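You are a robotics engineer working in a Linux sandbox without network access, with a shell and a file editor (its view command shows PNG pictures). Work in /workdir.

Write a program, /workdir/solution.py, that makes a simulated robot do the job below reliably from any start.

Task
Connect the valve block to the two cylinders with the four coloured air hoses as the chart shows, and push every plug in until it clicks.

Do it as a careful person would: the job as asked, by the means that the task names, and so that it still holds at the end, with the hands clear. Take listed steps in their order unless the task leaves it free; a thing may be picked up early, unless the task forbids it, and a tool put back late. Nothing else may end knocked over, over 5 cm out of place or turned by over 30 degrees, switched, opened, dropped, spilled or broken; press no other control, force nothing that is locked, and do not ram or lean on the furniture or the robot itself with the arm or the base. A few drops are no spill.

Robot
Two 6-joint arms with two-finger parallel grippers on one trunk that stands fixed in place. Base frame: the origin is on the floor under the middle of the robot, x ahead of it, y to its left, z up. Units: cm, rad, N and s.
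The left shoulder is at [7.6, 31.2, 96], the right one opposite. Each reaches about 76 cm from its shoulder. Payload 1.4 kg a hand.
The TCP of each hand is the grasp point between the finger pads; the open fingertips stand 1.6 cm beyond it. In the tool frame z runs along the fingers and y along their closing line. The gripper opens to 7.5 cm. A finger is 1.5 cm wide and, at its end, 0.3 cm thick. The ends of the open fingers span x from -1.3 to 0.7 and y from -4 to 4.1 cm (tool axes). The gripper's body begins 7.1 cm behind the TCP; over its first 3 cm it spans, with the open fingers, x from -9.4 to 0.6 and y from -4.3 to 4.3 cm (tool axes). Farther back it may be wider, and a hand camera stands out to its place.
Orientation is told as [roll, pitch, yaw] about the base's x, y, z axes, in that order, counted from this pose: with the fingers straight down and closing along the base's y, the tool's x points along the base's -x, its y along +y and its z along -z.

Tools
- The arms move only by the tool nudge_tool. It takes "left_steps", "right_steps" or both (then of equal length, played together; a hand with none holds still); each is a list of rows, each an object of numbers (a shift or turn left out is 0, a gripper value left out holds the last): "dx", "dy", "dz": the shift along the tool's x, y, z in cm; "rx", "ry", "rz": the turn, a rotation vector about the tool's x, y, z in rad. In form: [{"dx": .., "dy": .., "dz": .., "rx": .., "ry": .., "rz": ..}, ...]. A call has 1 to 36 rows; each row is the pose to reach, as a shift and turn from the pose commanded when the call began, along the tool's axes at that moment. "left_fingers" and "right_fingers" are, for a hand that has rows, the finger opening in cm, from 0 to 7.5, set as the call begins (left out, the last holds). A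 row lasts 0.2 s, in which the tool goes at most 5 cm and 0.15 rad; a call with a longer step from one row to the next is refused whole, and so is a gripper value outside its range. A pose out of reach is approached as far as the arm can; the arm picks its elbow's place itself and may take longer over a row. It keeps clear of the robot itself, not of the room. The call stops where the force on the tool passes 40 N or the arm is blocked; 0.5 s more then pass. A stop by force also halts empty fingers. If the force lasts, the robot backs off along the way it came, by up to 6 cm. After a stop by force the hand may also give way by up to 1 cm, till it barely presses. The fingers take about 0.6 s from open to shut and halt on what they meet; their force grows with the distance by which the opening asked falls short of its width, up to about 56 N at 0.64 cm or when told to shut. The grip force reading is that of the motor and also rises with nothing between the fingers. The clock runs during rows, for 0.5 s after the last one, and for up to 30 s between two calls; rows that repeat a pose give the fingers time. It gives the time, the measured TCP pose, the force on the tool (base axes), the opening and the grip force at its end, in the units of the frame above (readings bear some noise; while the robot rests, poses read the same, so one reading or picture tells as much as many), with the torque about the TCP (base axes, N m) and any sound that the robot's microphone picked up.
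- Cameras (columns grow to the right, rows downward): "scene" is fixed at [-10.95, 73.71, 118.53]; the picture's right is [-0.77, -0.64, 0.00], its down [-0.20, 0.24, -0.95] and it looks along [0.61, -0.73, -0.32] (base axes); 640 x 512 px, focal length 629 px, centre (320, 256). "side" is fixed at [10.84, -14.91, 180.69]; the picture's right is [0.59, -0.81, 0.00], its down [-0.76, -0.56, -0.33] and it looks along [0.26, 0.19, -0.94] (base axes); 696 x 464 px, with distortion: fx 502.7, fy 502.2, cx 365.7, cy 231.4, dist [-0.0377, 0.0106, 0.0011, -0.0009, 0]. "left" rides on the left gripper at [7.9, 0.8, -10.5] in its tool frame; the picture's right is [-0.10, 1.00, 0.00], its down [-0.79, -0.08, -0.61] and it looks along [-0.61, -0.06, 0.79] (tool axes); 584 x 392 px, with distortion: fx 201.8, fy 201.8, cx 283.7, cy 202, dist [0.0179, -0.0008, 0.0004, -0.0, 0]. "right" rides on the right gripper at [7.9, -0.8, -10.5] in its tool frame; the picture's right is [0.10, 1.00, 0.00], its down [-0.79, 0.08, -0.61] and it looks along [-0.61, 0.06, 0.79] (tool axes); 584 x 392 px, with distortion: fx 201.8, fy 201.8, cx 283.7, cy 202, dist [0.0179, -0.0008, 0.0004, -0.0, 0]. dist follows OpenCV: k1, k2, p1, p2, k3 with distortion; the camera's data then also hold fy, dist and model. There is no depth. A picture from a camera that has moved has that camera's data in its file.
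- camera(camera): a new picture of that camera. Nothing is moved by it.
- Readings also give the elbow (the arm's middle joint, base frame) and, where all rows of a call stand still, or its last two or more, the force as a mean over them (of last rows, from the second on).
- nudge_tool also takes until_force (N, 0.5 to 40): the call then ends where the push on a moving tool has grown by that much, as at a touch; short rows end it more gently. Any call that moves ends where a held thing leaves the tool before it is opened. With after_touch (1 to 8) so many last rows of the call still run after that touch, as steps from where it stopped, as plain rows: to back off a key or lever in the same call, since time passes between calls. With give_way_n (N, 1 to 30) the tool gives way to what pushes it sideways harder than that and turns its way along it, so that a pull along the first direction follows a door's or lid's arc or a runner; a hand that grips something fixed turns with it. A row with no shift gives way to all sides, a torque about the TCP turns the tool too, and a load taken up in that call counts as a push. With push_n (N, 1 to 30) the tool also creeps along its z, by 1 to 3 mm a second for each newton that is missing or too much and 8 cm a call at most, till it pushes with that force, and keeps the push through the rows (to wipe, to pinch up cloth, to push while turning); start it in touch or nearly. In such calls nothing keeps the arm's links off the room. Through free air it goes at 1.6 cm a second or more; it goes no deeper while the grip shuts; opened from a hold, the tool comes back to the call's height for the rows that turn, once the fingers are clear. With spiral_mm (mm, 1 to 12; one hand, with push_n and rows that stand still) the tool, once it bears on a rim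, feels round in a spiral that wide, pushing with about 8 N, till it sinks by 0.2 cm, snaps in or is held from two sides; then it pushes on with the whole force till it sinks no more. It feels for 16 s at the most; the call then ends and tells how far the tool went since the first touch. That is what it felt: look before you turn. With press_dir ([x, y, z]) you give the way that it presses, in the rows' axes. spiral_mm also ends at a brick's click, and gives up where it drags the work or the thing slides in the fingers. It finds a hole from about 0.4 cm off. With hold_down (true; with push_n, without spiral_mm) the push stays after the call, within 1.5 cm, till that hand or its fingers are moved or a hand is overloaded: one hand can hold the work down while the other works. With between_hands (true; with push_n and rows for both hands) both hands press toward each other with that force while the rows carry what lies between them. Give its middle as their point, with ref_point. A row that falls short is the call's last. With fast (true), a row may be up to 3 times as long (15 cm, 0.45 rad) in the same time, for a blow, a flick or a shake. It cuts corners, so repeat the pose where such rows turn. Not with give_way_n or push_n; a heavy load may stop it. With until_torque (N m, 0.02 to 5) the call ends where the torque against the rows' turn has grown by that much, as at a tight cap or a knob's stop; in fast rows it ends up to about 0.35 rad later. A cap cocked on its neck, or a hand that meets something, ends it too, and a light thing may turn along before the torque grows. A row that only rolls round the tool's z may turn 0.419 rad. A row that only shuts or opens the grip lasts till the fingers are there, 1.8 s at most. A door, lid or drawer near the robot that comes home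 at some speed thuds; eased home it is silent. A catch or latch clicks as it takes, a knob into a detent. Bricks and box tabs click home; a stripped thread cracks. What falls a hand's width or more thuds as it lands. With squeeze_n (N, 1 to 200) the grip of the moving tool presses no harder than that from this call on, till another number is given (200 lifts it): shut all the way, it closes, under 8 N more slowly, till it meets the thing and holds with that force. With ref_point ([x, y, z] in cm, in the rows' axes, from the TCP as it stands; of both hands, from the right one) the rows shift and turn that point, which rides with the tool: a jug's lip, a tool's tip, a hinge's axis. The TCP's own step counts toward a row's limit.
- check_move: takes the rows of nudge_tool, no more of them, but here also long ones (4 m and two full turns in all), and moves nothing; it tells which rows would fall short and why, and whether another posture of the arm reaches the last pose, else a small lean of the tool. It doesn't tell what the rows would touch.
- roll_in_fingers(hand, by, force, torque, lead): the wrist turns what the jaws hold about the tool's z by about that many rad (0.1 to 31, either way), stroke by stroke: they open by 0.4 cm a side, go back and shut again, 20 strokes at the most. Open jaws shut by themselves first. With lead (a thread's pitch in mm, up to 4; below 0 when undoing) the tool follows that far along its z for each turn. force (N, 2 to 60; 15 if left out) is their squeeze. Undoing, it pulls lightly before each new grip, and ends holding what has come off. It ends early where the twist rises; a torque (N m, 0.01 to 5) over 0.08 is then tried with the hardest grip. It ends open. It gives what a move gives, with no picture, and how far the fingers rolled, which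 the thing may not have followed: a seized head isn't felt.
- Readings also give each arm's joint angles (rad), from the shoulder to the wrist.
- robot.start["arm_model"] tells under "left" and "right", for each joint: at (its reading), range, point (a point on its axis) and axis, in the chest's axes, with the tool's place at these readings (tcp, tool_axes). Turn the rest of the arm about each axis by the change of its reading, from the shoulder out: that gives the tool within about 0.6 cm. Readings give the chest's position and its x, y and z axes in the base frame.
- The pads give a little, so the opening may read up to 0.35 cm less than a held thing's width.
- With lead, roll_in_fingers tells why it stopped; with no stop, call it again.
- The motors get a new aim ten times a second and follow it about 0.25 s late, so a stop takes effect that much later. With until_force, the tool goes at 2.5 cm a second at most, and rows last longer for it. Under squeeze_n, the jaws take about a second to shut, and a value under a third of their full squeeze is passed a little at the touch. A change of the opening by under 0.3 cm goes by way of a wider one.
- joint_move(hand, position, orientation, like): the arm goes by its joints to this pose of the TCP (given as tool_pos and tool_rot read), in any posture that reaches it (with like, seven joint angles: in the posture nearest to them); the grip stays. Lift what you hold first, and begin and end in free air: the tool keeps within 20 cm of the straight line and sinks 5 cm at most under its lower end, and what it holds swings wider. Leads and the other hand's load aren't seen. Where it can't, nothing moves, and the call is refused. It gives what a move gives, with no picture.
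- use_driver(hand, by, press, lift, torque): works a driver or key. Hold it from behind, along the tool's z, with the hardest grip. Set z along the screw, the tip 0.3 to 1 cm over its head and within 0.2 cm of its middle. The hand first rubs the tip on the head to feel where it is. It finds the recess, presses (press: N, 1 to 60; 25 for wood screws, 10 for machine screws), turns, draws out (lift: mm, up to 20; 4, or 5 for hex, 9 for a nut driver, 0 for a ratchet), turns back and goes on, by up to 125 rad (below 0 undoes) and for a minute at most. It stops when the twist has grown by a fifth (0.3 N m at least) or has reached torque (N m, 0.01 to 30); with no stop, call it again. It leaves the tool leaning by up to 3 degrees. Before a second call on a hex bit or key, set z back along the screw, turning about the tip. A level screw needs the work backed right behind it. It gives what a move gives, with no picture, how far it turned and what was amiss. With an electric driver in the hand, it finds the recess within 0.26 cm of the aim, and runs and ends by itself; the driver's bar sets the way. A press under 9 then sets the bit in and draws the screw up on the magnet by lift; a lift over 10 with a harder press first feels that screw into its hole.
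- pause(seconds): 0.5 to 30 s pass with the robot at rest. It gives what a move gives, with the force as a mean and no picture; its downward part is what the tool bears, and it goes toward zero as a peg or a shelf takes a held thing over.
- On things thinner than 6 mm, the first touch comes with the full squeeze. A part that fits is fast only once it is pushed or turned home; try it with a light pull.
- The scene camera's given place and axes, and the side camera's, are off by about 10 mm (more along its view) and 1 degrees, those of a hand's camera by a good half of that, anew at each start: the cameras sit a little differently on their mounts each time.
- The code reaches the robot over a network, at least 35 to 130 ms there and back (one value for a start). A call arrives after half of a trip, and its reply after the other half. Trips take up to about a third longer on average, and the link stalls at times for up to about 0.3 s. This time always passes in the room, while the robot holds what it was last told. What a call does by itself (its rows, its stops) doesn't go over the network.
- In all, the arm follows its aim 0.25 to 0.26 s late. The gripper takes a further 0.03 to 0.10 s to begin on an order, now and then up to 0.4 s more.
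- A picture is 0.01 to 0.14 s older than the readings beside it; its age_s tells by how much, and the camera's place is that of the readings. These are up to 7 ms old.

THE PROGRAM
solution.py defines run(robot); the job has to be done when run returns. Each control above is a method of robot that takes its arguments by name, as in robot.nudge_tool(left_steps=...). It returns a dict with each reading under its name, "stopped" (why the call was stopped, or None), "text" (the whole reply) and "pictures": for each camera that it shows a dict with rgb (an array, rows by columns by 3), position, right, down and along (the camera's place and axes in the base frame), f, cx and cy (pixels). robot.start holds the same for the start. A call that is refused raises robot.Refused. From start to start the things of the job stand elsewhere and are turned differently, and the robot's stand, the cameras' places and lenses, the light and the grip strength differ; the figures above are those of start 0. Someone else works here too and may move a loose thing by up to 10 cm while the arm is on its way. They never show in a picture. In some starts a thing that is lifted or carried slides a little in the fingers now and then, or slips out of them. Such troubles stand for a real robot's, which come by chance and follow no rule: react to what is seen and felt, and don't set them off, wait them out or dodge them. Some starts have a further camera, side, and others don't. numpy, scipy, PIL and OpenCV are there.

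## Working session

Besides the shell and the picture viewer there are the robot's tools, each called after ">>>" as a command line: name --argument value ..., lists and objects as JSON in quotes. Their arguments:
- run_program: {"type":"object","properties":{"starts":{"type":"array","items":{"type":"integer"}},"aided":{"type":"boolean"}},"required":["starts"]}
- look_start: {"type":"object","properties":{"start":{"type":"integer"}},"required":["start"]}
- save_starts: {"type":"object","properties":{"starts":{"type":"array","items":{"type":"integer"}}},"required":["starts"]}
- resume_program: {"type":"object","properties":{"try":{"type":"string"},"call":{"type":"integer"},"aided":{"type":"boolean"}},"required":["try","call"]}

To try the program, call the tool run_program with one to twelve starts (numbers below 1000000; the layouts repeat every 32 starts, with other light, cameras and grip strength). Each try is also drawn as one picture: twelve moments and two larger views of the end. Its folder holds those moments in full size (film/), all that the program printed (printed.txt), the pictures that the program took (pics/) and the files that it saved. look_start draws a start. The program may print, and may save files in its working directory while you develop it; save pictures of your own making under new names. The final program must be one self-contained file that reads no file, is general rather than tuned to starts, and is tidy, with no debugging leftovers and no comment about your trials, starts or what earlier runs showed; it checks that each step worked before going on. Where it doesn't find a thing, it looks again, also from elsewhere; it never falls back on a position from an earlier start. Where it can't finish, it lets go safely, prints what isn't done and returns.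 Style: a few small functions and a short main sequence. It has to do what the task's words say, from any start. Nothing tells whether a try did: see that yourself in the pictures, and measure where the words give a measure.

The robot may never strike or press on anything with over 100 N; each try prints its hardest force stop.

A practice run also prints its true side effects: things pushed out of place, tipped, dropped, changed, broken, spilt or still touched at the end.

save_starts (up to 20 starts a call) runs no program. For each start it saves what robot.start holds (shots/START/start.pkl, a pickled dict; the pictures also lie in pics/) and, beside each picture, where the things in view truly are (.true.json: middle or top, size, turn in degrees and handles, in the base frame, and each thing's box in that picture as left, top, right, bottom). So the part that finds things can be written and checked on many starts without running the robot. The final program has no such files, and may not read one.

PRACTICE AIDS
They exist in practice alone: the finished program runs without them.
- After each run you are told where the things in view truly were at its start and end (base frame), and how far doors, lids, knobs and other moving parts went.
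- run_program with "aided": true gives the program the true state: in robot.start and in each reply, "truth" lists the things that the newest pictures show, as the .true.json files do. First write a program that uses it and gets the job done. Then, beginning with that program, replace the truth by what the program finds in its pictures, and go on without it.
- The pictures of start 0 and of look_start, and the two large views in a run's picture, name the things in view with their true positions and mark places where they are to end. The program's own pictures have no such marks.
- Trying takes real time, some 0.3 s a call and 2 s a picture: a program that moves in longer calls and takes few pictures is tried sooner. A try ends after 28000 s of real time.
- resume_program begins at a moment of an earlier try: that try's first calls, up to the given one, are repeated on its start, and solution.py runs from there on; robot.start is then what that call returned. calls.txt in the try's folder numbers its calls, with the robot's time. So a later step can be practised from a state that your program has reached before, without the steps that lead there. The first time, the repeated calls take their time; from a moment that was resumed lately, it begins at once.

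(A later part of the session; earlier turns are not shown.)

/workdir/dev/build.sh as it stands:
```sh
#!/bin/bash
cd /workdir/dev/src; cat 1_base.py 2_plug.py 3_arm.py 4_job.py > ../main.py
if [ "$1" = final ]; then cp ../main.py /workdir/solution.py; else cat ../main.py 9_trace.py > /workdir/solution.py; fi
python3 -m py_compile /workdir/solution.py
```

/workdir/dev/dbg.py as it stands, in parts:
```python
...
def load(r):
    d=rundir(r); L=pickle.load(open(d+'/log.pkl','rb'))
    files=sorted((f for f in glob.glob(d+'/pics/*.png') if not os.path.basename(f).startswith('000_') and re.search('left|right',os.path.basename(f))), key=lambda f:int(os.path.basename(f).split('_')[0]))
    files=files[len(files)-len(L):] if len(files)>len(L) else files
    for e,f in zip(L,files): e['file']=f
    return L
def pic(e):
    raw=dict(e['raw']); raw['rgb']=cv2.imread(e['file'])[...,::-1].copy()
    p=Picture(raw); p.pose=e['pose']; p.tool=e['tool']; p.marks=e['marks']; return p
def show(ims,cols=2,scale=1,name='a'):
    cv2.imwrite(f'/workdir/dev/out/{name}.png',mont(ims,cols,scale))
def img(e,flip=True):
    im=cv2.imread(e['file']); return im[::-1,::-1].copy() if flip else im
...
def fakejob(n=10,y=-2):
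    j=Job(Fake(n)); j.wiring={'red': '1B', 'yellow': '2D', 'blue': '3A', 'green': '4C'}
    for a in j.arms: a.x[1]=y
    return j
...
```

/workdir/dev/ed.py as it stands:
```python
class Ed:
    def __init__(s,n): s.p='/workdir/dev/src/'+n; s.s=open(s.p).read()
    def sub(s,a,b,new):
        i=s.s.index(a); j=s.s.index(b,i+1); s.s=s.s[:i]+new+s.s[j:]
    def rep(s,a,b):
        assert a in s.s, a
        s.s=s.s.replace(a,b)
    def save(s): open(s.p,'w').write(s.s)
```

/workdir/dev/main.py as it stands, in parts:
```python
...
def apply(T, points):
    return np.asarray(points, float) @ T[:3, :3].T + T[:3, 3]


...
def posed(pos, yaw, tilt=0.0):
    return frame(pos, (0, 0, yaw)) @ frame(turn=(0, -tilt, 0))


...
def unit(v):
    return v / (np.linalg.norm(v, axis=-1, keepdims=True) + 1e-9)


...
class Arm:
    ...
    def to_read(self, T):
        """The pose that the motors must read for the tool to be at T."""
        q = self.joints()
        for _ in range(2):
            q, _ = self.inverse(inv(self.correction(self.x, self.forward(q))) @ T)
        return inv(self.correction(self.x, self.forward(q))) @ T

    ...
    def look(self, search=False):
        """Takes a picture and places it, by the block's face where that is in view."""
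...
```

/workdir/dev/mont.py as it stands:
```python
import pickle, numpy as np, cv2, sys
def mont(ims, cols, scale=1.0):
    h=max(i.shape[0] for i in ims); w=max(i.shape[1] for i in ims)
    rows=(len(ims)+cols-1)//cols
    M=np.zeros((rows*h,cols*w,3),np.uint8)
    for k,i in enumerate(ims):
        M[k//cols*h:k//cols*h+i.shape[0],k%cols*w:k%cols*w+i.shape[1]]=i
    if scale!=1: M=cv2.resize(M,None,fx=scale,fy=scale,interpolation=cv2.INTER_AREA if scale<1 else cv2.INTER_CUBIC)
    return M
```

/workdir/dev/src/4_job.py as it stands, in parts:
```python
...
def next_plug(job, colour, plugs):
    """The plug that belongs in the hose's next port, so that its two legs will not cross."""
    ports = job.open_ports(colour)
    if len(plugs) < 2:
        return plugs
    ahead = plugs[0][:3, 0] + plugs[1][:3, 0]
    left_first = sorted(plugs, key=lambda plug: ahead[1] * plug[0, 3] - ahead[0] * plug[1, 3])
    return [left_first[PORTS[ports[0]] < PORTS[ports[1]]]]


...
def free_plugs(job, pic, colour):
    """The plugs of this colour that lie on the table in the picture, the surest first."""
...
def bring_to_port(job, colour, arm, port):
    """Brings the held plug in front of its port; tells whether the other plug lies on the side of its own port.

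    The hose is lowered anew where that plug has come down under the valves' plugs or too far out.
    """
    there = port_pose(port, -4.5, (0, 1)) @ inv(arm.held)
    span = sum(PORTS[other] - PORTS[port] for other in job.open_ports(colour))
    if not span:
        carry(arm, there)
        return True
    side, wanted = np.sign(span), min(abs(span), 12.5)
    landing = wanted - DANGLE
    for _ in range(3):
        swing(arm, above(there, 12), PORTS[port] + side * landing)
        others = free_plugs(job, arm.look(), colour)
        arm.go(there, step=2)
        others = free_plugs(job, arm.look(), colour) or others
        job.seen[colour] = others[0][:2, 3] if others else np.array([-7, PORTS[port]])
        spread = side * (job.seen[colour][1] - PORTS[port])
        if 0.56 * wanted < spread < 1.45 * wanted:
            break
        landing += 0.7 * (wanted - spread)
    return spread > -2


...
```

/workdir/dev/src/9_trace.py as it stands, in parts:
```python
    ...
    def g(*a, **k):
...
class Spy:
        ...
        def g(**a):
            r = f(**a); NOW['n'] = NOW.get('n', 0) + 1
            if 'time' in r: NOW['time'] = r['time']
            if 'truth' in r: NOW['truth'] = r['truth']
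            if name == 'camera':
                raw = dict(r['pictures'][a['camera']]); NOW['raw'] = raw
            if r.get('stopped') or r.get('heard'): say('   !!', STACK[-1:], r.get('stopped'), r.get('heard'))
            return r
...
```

```bash
cd /workdir; grep "swing\|free_plugs\|take\|bring\|plug_in\|!!" runs/032_start17/trace.txt | cut -c1-130; cd dev; cat > q.py <<'E'
from dbg import *
L=load((32,17))
ks=[k for k,e in enumerate(L) if e['stack'][-1:]==['bring_to_port']]; ks+=[k for k,e in enumerate(L) if 'study' in e['stack']][:2]
show([img(L[k])[100:] for k in ks],3,0.9)
E
python3 q.py
```

```text
  7   173  swing right <-9.0 -2.1 12.00 y180 p-37> 1.40 -> None 
  8   173  free_plugs  pic1/20 blue -> [<-7.7 -8.8 0.99 y-10 p-3>] 
 10   179  free_plugs  pic2/16 blue -> [<-7.8 -8.0 1.05 y-5 p-1>] 
 14   193  swing right <-9.0 -2.1 12.00 y180 p-37> 14.28 -> None 
 15   193  free_plugs  pic3/21 blue -> [] 
 17   200  free_plugs  pic4/17 blue -> [] 
 21   215  swing right <-9.0 -2.1 12.00 y180 p-37> 23.03 -> None 
 22   215  free_plugs  pic5/20 blue -> [] 
 24   220  free_plugs  pic6/18 blue -> [<-8.3 2.0 1.22 y36 p-0>] 
 24   220 bring_to_port  blue right 3 -> True 
 34   238    !! ['plug_in'] None snap
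 34   238 plug_in  blue right 3 -> True 
 38   243    free_plugs  pic10/14 blue -> [<-2.7 0.8 0.88 y39 p-0>] 
 42   252  take  blue Plan(right <-1.8 -0.5 0.90 y30 p0> lean 0.30 turn False at -10.0,0.0 None) -> True 
 48   268    free_plugs  pic11/14 blue -> [<-3.4 -7.7 0.90 y-0 p-1>] 
 59   284  take  blue Plan(left <-3.4 -7.7 0.90 y-0 p-1> lean 0.65 turn False at -0.5,0.0 A) -> True 
 61   291  bring_to_port  blue left A -> True 
 71   307    !! ['plug_in'] None snap
 71   307  plug_in  blue left A -> True 
```

View /workdir/dev/out/a.png

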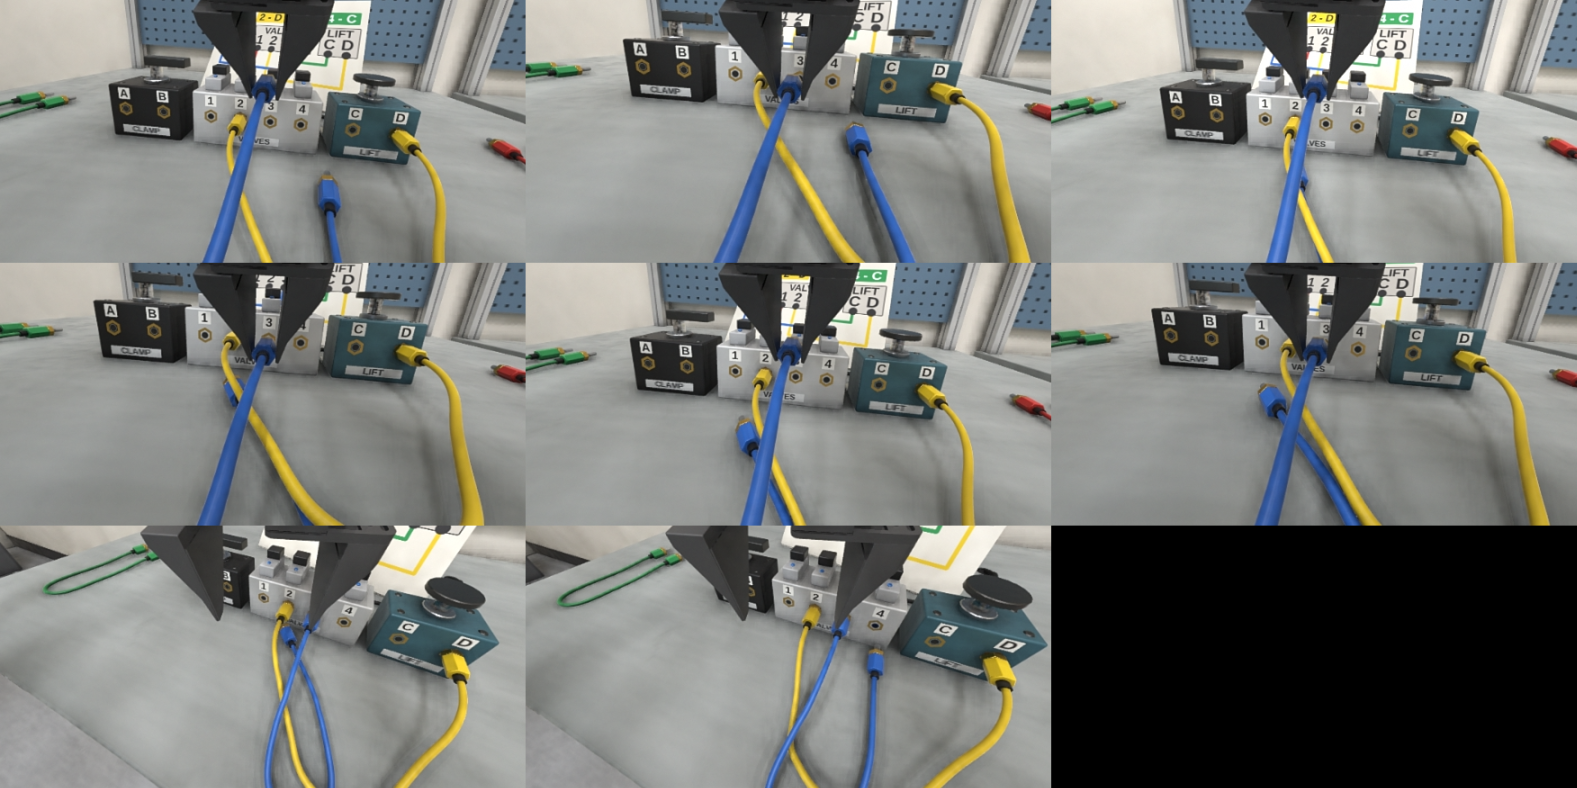

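```bash
cd /workdir/dev; python3 - <<'E'
from ed import Ed
e=Ed('4_job.py')
e.rep("    for _ in range(3):\n        swing","    for _ in range(2):\n        swing")
e.rep("others = free_plugs(job, arm.look(), colour) or others","others = others or free_plugs(job, arm.look(), colour)")
e.rep("        if 0.56 * wanted < spread < 1.45 * wanted:\n","        if spread < -3 or 0.56 * wanted < spread < 1.5 * wanted:\n")
e.rep("landing += 0.7 * (wanted - spread)\n    return spread > -2","landing += np.clip(wanted - spread, -3, 2)\n    return spread > -3")
e.rep('''    left_first = sorted(plugs, key=lambda plug: ahead[1] * plug[0, 3] - ahead[0] * plug[1, 3])''','''    left_first = sorted(plugs, key=lambda plug: np.cross(apply(plug, (-10, 0, 0)), ahead)[2])''')
e.rep('"""The plug that belongs in the hose\'s next port, so that its two legs will not cross."""','"""The plug that belongs in the hose\'s next port: the left leg goes into the left port."""')
e.save()
E
./build.sh; cat > q.py <<'E'
from dbg import *
j=fakejob()
for d in sorted(sum([glob.glob(f'/workdir/runs/{r}_*') for r in ('022','023','028','030','031')],[])):
    n=0
    for line in open(d+'/trace.txt'):
        m=re.search(r' locate  (\w+) -> \[pic(\d+)',line)
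        ps=[[float(v) for v in g] for g in re.findall(r'<(\S+) (\S+) (\S+) y(\S+) p(\S+?)>',line)] if m else []
        if len(ps)==2:
            P=[posed(g[:3],np.radians(g[3])) for g in ps]; ahead=P[0][:3,0]+P[1][:3,0]
            f=lambda b: np.cross(apply(P[0],(-b,0,0))-apply(P[1],(-b,0,0)),unit(ahead))[2]
            cross=f(0)/(f(0)-f(1)+1e-9)
            if 0<cross<22 and n<3: n+=1; print(d[-12:],m[1],m[2],f'cross at {cross:.1f} gap {abs(f(0)):.1f}',[g[3] for g in ps])
E
python3 q.py
```

```text
/023_start16 blue 39 cross at 6.4 gap 11.4 [-88.0, 37.0]
/023_start16 blue 41 cross at 6.6 gap 12.2 [-78.0, 55.0]
/028_start16 red 35 cross at 7.0 gap 5.1 [-53.0, -10.0]
/028_start23 yellow 24 cross at 16.8 gap 9.2 [35.0, 3.0]
/030_start18 blue 34 cross at 0.5 gap 1.0 [6.0, -160.0]
/030_start29 red 52 cross at 5.3 gap 3.6 [-71.0, -31.0]
s/030_start8 yellow 19 cross at 5.4 gap 3.3 [36.0, 0.0]
s/030_start8 yellow 21 cross at 4.7 gap 2.8 [4.0, 39.0]
s/030_start8 yellow 23 cross at 4.8 gap 3.0 [-28.0, 8.0]
/031_start17 blue 34 cross at 6.6 gap 4.7 [-28.0, 14.0]
```

>>> run_program --starts '[56,57,58,59,62,63,49,46,55,48,38,35]' --aided true

```text
start 56: the program ran to its end; ended at 443 s after 274 calls; force stops 0; side effects: none; picture: runs/033_start56/film.png
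truly, at the start (base frame, cm): red air hose middle [52.4, -40.8, 74.4]; red plug middle [64.6, -40.2, 74.9], turned -11.0 degrees; red plug middle [63.4, -46.3, 74.9], turned -11.0 degrees; yellow air hose middle [32.9, 12.1, 74.4]; yellow plug middle [44.2, 17.1, 74.9], turned 9.0 degrees; yellow plug middle [45.2, 11.0, 74.9], turned 12.0 degrees; blue air hose middle [33.0, -31.0, 74.4]; blue plug middle [43.7, -24.9, 74.9], turned 14.0 degrees; blue plug middle [45.3, -30.9, 74.9], turned 17.0 degrees; green air hose middle [43.4, 39.5, 74.4]; green plug middle [55.7, 39.9, 74.9], turned -13.0 degrees; green plug middle [54.4, 33.9, 74.9], turned -11.0 degrees
truly, at the end (base frame, cm): red air hose middle [35.2, 7.8, 76.7]; red plug middle [46.9, 11.2, 78.5], turned -135.0 degrees; red plug middle [46.9, 4.3, 78.5], turned 39.0 degrees; yellow air hose middle [36.3, -10.3, 76.4]; yellow plug middle [46.9, 0.1, 78.5], turned -64.0 degrees; yellow plug middle [46.9, -20.8, 78.5], turned 42.0 degrees; blue air hose middle [36.2, 6.3, 76.7]; blue plug middle [46.9, 16.8, 78.5], turned -39.0 degrees; blue plug middle [46.9, -4.1, 78.5], turned 72.0 degrees; green air hose middle [35.2, -11.8, 76.5]; green plug middle [46.9, -8.3, 78.5], turned 6.0 degrees; green plug middle [46.9, -15.2, 78.5], turned 124.0 degrees
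All eight plugs clicked home.
real 680 cpu 49

start 57: the program ran to its end; ended at 458 s after 274 calls; force stops 0; side effects: none; picture: runs/033_start57/film.png
truly, at the start (base frame, cm): red air hose middle [41.5, -39.8, 74.4]; red plug middle [53.7, -39.8, 74.9], turned -14.0 degrees; red plug middle [52.2, -45.8, 74.9], turned -14.0 degrees; yellow air hose middle [44.1, 20.4, 74.4]; yellow plug middle [53.1, 28.2, 74.9], turned 33.0 degrees; yellow plug middle [56.4, 23.0, 74.9], turned 11.0 degrees; blue air hose middle [44.7, -24.6, 74.4]; blue plug middle [56.8, -28.1, 74.9], turned -22.0 degrees; blue plug middle [53.1, -33.1, 74.9], turned -34.0 degrees; green air hose middle [42.5, 36.1, 74.4]; green plug middle [53.5, 41.5, 74.9], turned 11.0 degrees; green plug middle [54.8, 35.5, 74.9], turned 13.0 degrees
truly, at the end (base frame, cm): red air hose middle [35.2, 7.7, 76.8]; red plug middle [46.9, 11.2, 78.5], turned -179.0 degrees; red plug middle [46.9, 4.3, 78.5], turned -53.0 degrees; yellow air hose middle [36.4, -9.7, 76.4]; yellow plug middle [46.9, 0.1, 78.5], turned -19.0 degrees; yellow plug middle [46.9, -20.8, 78.5], turned 43.0 degrees; blue air hose middle [36.3, 5.9, 76.8]; blue plug middle [46.9, 16.8, 78.5], turned -80.0 degrees; blue plug middle [46.9, -4.1, 78.5], turned 42.0 degrees; green air hose middle [35.2, -11.7, 76.6]; green plug middle [46.9, -8.3, 78.5], turned 49.0 degrees; green plug middle [46.9, -15.2, 78.5], turned -178.0 degrees
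All eight plugs clicked home.
real 656 cpu 48

start 58: the program ran to its end; ended at 872 s after 652 calls; force stops 0; side effects: none; picture: runs/033_start58/film.png
truly, at the start (base frame, cm): red air hose middle [46.6, -54.5, 74.4]; red plug middle [56.6, -47.5, 74.9], turned 21.0 degrees; red plug middle [58.8, -53.3, 74.9], turned 21.0 degrees; yellow air hose middle [57.4, 19.2, 74.4]; yellow plug middle [69.6, 19.3, 74.9], turned -14.0 degrees; yellow plug middle [68.1, 13.3, 74.9], turned -12.0 degrees; blue air hose middle [44.1, -41.4, 74.4]; blue plug middle [54.9, -35.7, 74.9], turned 12.0 degrees; blue plug middle [56.3, -41.7, 74.9], turned 16.0 degrees; green air hose middle [45.5, 33.3, 74.4]; green plug middle [57.7, 32.0, 74.9], turned -21.0 degrees; green plug middle [55.6, 26.2, 74.9], turned -19.0 degrees
truly, at the end (base frame, cm): red air hose middle [35.2, -2.2, 76.7]; red plug middle [46.9, 1.2, 78.5], turned 31.0 degrees; red plug middle [46.9, -5.7, 78.5], turned 91.0 degrees; yellow air hose middle [36.3, -20.3, 76.3]; yellow plug middle [46.9, -9.9, 78.5], turned 30.0 degrees; yellow plug middle [46.9, -30.8, 78.5], turned -8.0 degrees; blue air hose middle [36.2, -3.7, 76.7]; blue plug middle [46.9, 6.8, 78.5], turned -79.0 degrees; blue plug middle [46.9, -14.1, 78.5], turned 36.0 degrees; green air hose middle [35.2, -21.8, 76.5]; green plug middle [46.9, -18.3, 78.5], turned 39.0 degrees; green plug middle [46.9, -25.2, 78.5], turned 19.0 degrees
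All eight plugs clicked home.
real 1267 cpu 97

start 59: the program ran to its end; ended at 442 s after 274 calls; force stops 0; side effects: none; picture: runs/033_start59/film.png
truly, at the start (base frame, cm): red air hose middle [57.5, -41.2, 74.4]; red plug middle [65.5, -31.9, 74.9], turned 35.0 degrees; red plug middle [69.0, -37.0, 74.9], turned 35.0 degrees; yellow air hose middle [32.4, 33.0, 74.4]; yellow plug middle [44.7, 32.2, 74.9], turned -18.0 degrees; yellow plug middle [42.7, 26.3, 74.9], turned -16.0 degrees; blue air hose middle [43.3, -22.2, 74.4]; blue plug middle [55.4, -19.8, 74.9], turned -5.0 degrees; blue plug middle [55.0, -26.0, 74.9], turned -1.0 degrees; green air hose middle [49.8, 50.4, 74.4]; green plug middle [61.7, 47.3, 74.9], turned -30.0 degrees; green plug middle [58.6, 41.9, 74.9], turned -28.0 degrees
truly, at the end (base frame, cm): red air hose middle [35.2, 12.7, 76.7]; red plug middle [46.9, 16.2, 78.5], turned -45.0 degrees; red plug middle [46.9, 9.3, 78.5], turned 82.0 degrees; yellow air hose middle [36.3, -5.3, 76.4]; yellow plug middle [46.9, 5.1, 78.5], turned -72.0 degrees; yellow plug middle [46.9, -15.8, 78.5], turned 86.0 degrees; blue air hose middle [36.2, 11.3, 76.7]; blue plug middle [46.9, 21.8, 78.5], turned -74.0 degrees; blue plug middle [46.9, 0.9, 78.5], turned -27.0 degrees; green air hose middle [35.2, -6.7, 76.5]; green plug middle [46.9, -3.3, 78.5], turned -44.0 degrees; green plug middle [46.9, -10.2, 78.5], turned -36.0 degrees
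All eight plugs clicked home.
real 665 cpu 48

start 62: the program ran to its end; ended at 449 s after 276 calls; force stops 0; side effects: none; picture: runs/033_start62/film.png
truly, at the start (base frame, cm): red air hose middle [53.5, -43.3, 74.4]; red plug middle [64.9, -38.7, 74.9], turned 8.0 degrees; red plug middle [65.7, -44.9, 74.9], turned 8.0 degrees; yellow air hose middle [35.4, 21.8, 74.4]; yellow plug middle [44.7, 29.8, 74.9], turned 26.0 degrees; yellow plug middle [47.4, 24.2, 74.9], turned 29.0 degrees; blue air hose middle [32.4, -29.4, 74.4]; blue plug middle [40.6, -20.3, 74.9], turned 33.0 degrees; blue plug middle [44.0, -25.4, 74.9], turned 36.0 degrees; green air hose middle [56.2, 42.3, 74.4]; green plug middle [67.6, 37.7, 74.9], turned -37.0 degrees; green plug middle [63.9, 32.8, 74.9], turned -35.0 degrees
truly, at the end (base frame, cm): red air hose middle [35.2, 7.7, 76.8]; red plug middle [46.9, 11.2, 78.5], turned 123.0 degrees; red plug middle [46.9, 4.3, 78.5], turned 90.0 degrees; yellow air hose middle [36.3, -10.4, 76.4]; yellow plug middle [46.9, 0.1, 78.5], turned -9.0 degrees; yellow plug middle [46.9, -20.8, 78.5], turned 86.0 degrees; blue air hose middle [36.2, 6.4, 76.7]; blue plug middle [46.9, 16.8, 78.5], turned -46.0 degrees; blue plug middle [46.9, -4.1, 78.5], turned 40.0 degrees; green air hose middle [35.2, -11.7, 76.5]; green plug middle [46.9, -8.3, 78.5], turned -108.0 degrees; green plug middle [46.9, -15.2, 78.5], turned -112.0 degrees
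All eight plugs clicked home.
real 691 cpu 48

start 63: the program ran to its end; ended at 442 s after 274 calls; force stops 0; side effects: none; picture: runs/033_start63/film.png
truly, at the start (base frame, cm): red air hose middle [38.6, -48.3, 74.4]; red plug middle [49.4, -42.6, 74.9], turned 14.0 degrees; red plug middle [50.8, -48.6, 74.9], turned 14.0 degrees; yellow air hose middle [41.8, 29.3, 74.4]; yellow plug middle [53.9, 27.3, 74.9], turned -24.0 degrees; yellow plug middle [51.3, 21.6, 74.9], turned -22.0 degrees; blue air hose middle [33.4, -28.4, 74.4]; blue plug middle [43.1, -20.9, 74.9], turned 22.0 degrees; blue plug middle [45.5, -26.6, 74.9], turned 25.0 degrees; green air hose middle [40.8, 40.8, 74.4]; green plug middle [53.0, 39.9, 74.9], turned -19.0 degrees; green plug middle [51.0, 34.1, 74.9], turned -18.0 degrees
truly, at the end (base frame, cm): red air hose middle [35.2, 7.7, 76.6]; red plug middle [46.9, 11.2, 78.5], turned -148.0 degrees; red plug middle [46.9, 4.3, 78.5], turned -16.0 degrees; yellow air hose middle [36.3, -10.4, 76.4]; yellow plug middle [46.9, 0.1, 78.5], turned -8.0 degrees; yellow plug middle [46.9, -20.8, 78.5], turned 67.0 degrees; blue air hose middle [36.2, 6.3, 76.6]; blue plug middle [46.9, 16.8, 78.5], turned -13.0 degrees; blue plug middle [46.9, -4.1, 78.5], turned 7.0 degrees; green air hose middle [35.2, -11.7, 76.5]; green plug middle [46.9, -8.3, 78.5], turned 31.0 degrees; green plug middle [46.9, -15.2, 78.5], turned 96.0 degrees
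All eight plugs clicked home.
real 648 cpu 49

start 49: the program ran to its end; ended at 486 s after 294 calls; force stops 0; side effects: none; picture: runs/033_start49/film.png
truly, at the start (base frame, cm): red air hose middle [42.5, -46.4, 74.4]; red plug middle [54.5, -46.2, 74.9], turned -21.0 degrees; red plug middle [53.6, -51.9, 74.9], turned -14.0 degrees; yellow air hose middle [40.0, 18.0, 74.4]; yellow plug middle [51.0, 23.5, 74.9], turned 12.0 degrees; yellow plug middle [52.3, 17.4, 74.9], turned 14.0 degrees; blue air hose middle [40.2, -33.3, 74.6]; blue plug middle [51.5, -32.1, 75.1], turned -166.0 degrees; blue plug middle [51.1, -37.2, 74.9], turned 179.0 degrees; green air hose middle [44.5, 37.9, 74.4]; green plug middle [56.8, 39.2, 74.9], turned -9.0 degrees; green plug middle [55.8, 33.0, 74.9], turned -7.0 degrees
truly, at the end (base frame, cm): red air hose middle [35.2, 2.6, 76.6]; red plug middle [46.9, 6.2, 78.5], turned -141.0 degrees; red plug middle [46.8, -0.7, 78.5], turned 100.0 degrees; yellow air hose middle [36.3, -15.3, 76.4]; yellow plug middle [46.9, -4.9, 78.5], turned 57.0 degrees; yellow plug middle [46.9, -25.8, 78.5], turned 65.0 degrees; blue air hose middle [36.3, 1.4, 76.8]; blue plug middle [46.9, -9.1, 78.5], turned 177.0 degrees; blue plug middle [46.9, 11.8, 78.5], turned 104.0 degrees; green air hose middle [35.2, -16.7, 76.4]; green plug middle [46.9, -13.3, 78.5], turned -23.0 degrees; green plug middle [46.9, -20.2, 78.5], turned 16.0 degrees
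All eight plugs clicked home.
real 718 cpu 52

start 46: the program ran to its end; ended at 549 s after 327 calls; force stops 0; side effects: none; picture: runs/033_start46/film.png
truly, at the start (base frame, cm): red air hose middle [37.7, -47.0, 74.4]; red plug middle [45.7, -37.7, 74.9], turned 41.0 degrees; red plug middle [49.2, -42.8, 74.9], turned 36.0 degrees; yellow air hose middle [44.9, 23.5, 74.4]; yellow plug middle [56.3, 28.1, 74.9], turned 7.0 degrees; yellow plug middle [57.1, 21.9, 74.9], turned 10.0 degrees; blue air hose middle [42.0, -33.6, 74.4]; blue plug middle [53.1, -28.2, 74.9], turned 10.0 degrees; blue plug middle [54.3, -34.3, 74.9], turned 22.0 degrees; green air hose middle [36.8, 37.5, 74.4]; green plug middle [49.0, 39.4, 74.9], turned -6.0 degrees; green plug middle [48.3, 33.2, 74.9], turned -5.0 degrees
truly, at the end (base frame, cm): red air hose middle [35.2, 7.7, 76.8]; red plug middle [46.9, 11.2, 78.5], turned -112.0 degrees; red plug middle [46.9, 4.3, 78.5], turned 86.0 degrees; yellow air hose middle [36.3, -10.4, 76.4]; yellow plug middle [46.9, 0.1, 78.5], turned -41.0 degrees; yellow plug middle [46.9, -20.8, 78.5], turned -36.0 degrees; blue air hose middle [36.2, 6.4, 76.7]; blue plug middle [46.9, 16.8, 78.5], turned 78.0 degrees; blue plug middle [46.9, -4.1, 78.5], turned 80.0 degrees; green air hose middle [35.2, -11.8, 76.5]; green plug middle [46.9, -8.3, 78.5], turned 30.0 degrees; green plug middle [46.9, -15.2, 78.5], turned -169.0 degrees
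All eight plugs clicked home.
real 828 cpu 60

start 55: the program ran to its end; ended at 1196 s after 733 calls; force stops 0; side effects: none; picture: runs/033_start55/film.png
truly, at the start (base frame, cm): red air hose middle [55.3, -39.1, 74.8]; red plug middle [67.4, -35.8, 74.9], turned 21.0 degrees; red plug middle [66.9, -41.9, 74.9], turned 17.0 degrees; yellow air hose middle [55.0, 19.4, 74.9]; yellow plug middle [60.9, 16.7, 74.9], turned -168.0 degrees; yellow plug middle [62.1, 10.7, 74.9], turned 9.0 degrees; blue air hose middle [46.4, -36.6, 74.4]; blue plug middle [55.9, -28.8, 74.9], turned 23.0 degrees; blue plug middle [58.4, -34.4, 74.9], turned 26.0 degrees; green air hose middle [37.9, 46.8, 74.4]; green plug middle [49.9, 44.2, 74.9], turned -27.0 degrees; green plug middle [47.1, 38.7, 74.9], turned -25.0 degrees
truly, at the end (base frame, cm): red air hose middle [35.2, 6.7, 77.1]; red plug middle [46.9, 11.2, 78.5], turned -84.0 degrees; red plug middle [46.9, 4.3, 78.5], turned 52.0 degrees; yellow air hose middle [39.3, -14.2, 77.4]; yellow plug middle [46.9, -20.7, 78.5], turned -92.0 degrees; yellow plug middle [46.7, 0.0, 78.5], turned -106.0 degrees; blue air hose middle [36.2, 6.4, 76.8]; blue plug middle [46.9, 16.8, 78.5], turned 85.0 degrees; blue plug middle [46.9, -4.1, 78.5], turned 113.0 degrees; green air hose middle [37.4, -16.6, 78.1]; green plug middle [46.9, -8.3, 78.5], turned -90.0 degrees; green plug middle [46.9, -15.3, 78.5], turned -70.0 degrees
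All eight plugs clicked home.
real 1617 cpu 157

start 48: the program ran to its end; ended at 569 s after 325 calls; force stops 0; side effects: none; picture: runs/033_start48/film.png
truly, at the start (base frame, cm): red air hose middle [48.3, -34.4, 74.8]; red plug middle [59.0, -38.0, 75.2], turned 171.0 degrees; red plug middle [56.3, -42.9, 74.9], turned -133.0 degrees; yellow air hose middle [41.3, 22.2, 74.4]; yellow plug middle [51.9, 28.3, 74.9], turned 15.0 degrees; yellow plug middle [53.5, 22.3, 74.9], turned 18.0 degrees; blue air hose middle [45.7, -35.3, 74.9]; blue plug middle [54.6, -26.8, 74.9], turned -159.0 degrees; blue plug middle [57.3, -31.7, 74.9], turned -149.0 degrees; green air hose middle [32.2, 41.4, 74.4]; green plug middle [44.5, 42.3, 74.9], turned -10.0 degrees; green plug middle [43.3, 36.2, 74.9], turned -10.0 degrees
truly, at the end (base frame, cm): red air hose middle [35.2, 7.7, 77.3]; red plug middle [46.9, 4.3, 78.5], turned -134.0 degrees; red plug middle [46.9, 11.2, 78.5], turned 90.0 degrees; yellow air hose middle [36.3, -10.3, 76.4]; yellow plug middle [46.9, 0.1, 78.5], turned 54.0 degrees; yellow plug middle [46.9, -20.8, 78.5], turned 87.0 degrees; blue air hose middle [36.2, 6.3, 77.0]; blue plug middle [46.9, 16.8, 78.5], turned -87.0 degrees; blue plug middle [46.9, -4.1, 78.5], turned 75.0 degrees; green air hose middle [35.2, -11.8, 76.5]; green plug middle [46.9, -8.3, 78.5], turned 17.0 degrees; green plug middle [46.9, -15.2, 78.5], turned -67.0 degrees
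All eight plugs clicked home.
real 827 cpu 58

start 38: the program ran to its end; ended at 475 s after 295 calls; force stops 0; side effects: none; picture: runs/033_start38/film.png
truly, at the start (base frame, cm): red air hose middle [55.2, -18.1, 75.1]; red plug middle [66.8, -15.6, 74.9], turned -176.0 degrees; red plug middle [66.9, -21.8, 74.9], turned 21.0 degrees; yellow air hose middle [44.0, 37.1, 74.4]; yellow plug middle [56.3, 38.1, 74.9], turned -10.0 degrees; yellow plug middle [55.2, 32.0, 74.9], turned -7.0 degrees; blue air hose middle [40.0, -19.0, 74.4]; blue plug middle [52.1, -17.2, 74.9], turned -4.0 degrees; blue plug middle [51.4, -23.4, 74.9], turned -3.0 degrees; green air hose middle [43.7, 47.9, 74.4]; green plug middle [55.7, 50.3, 74.9], turned -4.0 degrees; green plug middle [55.4, 44.1, 74.9], turned -2.0 degrees
truly, at the end (base frame, cm): red air hose middle [35.3, 18.6, 77.1]; red plug middle [46.9, 21.2, 78.5], turned -84.0 degrees; red plug middle [46.9, 14.3, 78.5], turned -76.0 degrees; yellow air hose middle [36.3, -0.3, 76.4]; yellow plug middle [46.9, 10.1, 78.5], turned -67.0 degrees; yellow plug middle [46.9, -10.8, 78.5], turned 83.0 degrees; blue air hose middle [36.2, 16.3, 76.8]; blue plug middle [46.9, 26.8, 78.5], turned -33.0 degrees; blue plug middle [46.9, 5.9, 78.5], turned -23.0 degrees; green air hose middle [35.2, -1.7, 76.5]; green plug middle [46.9, 1.7, 78.5], turned -47.0 degrees; green plug middle [46.9, -5.2, 78.5], turned -55.0 degrees
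All eight plugs clicked home.
real 698 cpu 50

start 35: the program ran to its end; ended at 528 s after 322 calls; force stops 0; side effects: none; picture: runs/033_start35/film.png
truly, at the start (base frame, cm): red air hose middle [57.9, -39.0, 74.9]; red plug middle [70.6, -37.5, 74.9], turned 15.0 degrees; red plug middle [68.2, -43.3, 74.9], turned -106.0 degrees; yellow air hose middle [46.3, 24.1, 74.4]; yellow plug middle [58.6, 22.0, 74.9], turned -17.0 degrees; yellow plug middle [55.7, 16.5, 74.9], turned -10.0 degrees; blue air hose middle [45.7, -37.7, 74.4]; blue plug middle [55.2, -29.9, 74.9], turned 23.0 degrees; blue plug middle [57.8, -35.6, 74.9], turned 1.0 degrees; green air hose middle [51.2, 33.3, 74.4]; green plug middle [63.3, 34.4, 74.9], turned -23.0 degrees; green plug middle [62.6, 28.2, 74.9], turned -16.0 degrees
truly, at the end (base frame, cm): red air hose middle [35.7, -0.2, 77.7]; red plug middle [46.9, 6.2, 78.5], turned -90.0 degrees; red plug middle [46.9, -0.7, 78.5], turned -80.0 degrees; yellow air hose middle [36.3, -15.3, 76.4]; yellow plug middle [46.9, -4.9, 78.5], turned 1.0 degrees; yellow plug middle [46.9, -25.8, 78.5], turned 82.0 degrees; blue air hose middle [36.2, 1.4, 76.8]; blue plug middle [46.9, 11.8, 78.5], turned -57.0 degrees; blue plug middle [46.9, -9.1, 78.5], turned 34.0 degrees; green air hose middle [35.2, -16.8, 76.5]; green plug middle [46.9, -13.3, 78.5], turned -69.0 degrees; green plug middle [46.9, -20.2, 78.5], turned 140.0 degrees
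All eight plugs clicked home.
real 782 cpu 55
```

```bash
cd /workdir; ls; ls dev dev/src dev/keep; wc -l dev/src/*.py; cp dev/main.py dev/keep/v5.py; cat dev/build.sh
```

```text
__pycache__
dev
pics
runs
shots
solution.py
start0
dev:
__pycache__
appr.py
bench.py
bench2.py
bench3.py
blk.py
build.sh
core.py
dbg.py
ed.py
edge.py
ev.py
ev2.py
ev3.py
exp.py
geo.py
keep
land.py
main.py
mont.py
out
plug.py
q.py
res.py
res.sh
src
sum.sh
t.py
t1.py
t10.py
t11.py
t12.py
t13.py
t2.py
t3.py
t4.py
t5.py
t6.py
t7.py
t8.py
t9.py
tr.sh
view.py
xlib.py

dev/keep:
v1.py
v2.py
v3.py
v4.py

dev/src:
1_base.py
2_plug.py
3_arm.py
4_job.py
9_trace.py
  290 dev/src/1_base.py
  184 dev/src/2_plug.py
  226 dev/src/3_arm.py
  564 dev/src/4_job.py
   82 dev/src/9_trace.py
 1346 total
#!/bin/bash
cd /workdir/dev/src; cat 1_base.py 2_plug.py 3_arm.py 4_job.py > ../main.py
if [ "$1" = final ]; then cp ../main.py /workdir/solution.py; else cat ../main.py 9_trace.py > /workdir/solution.py; fi
python3 -m py_compile /workdir/solution.py
```

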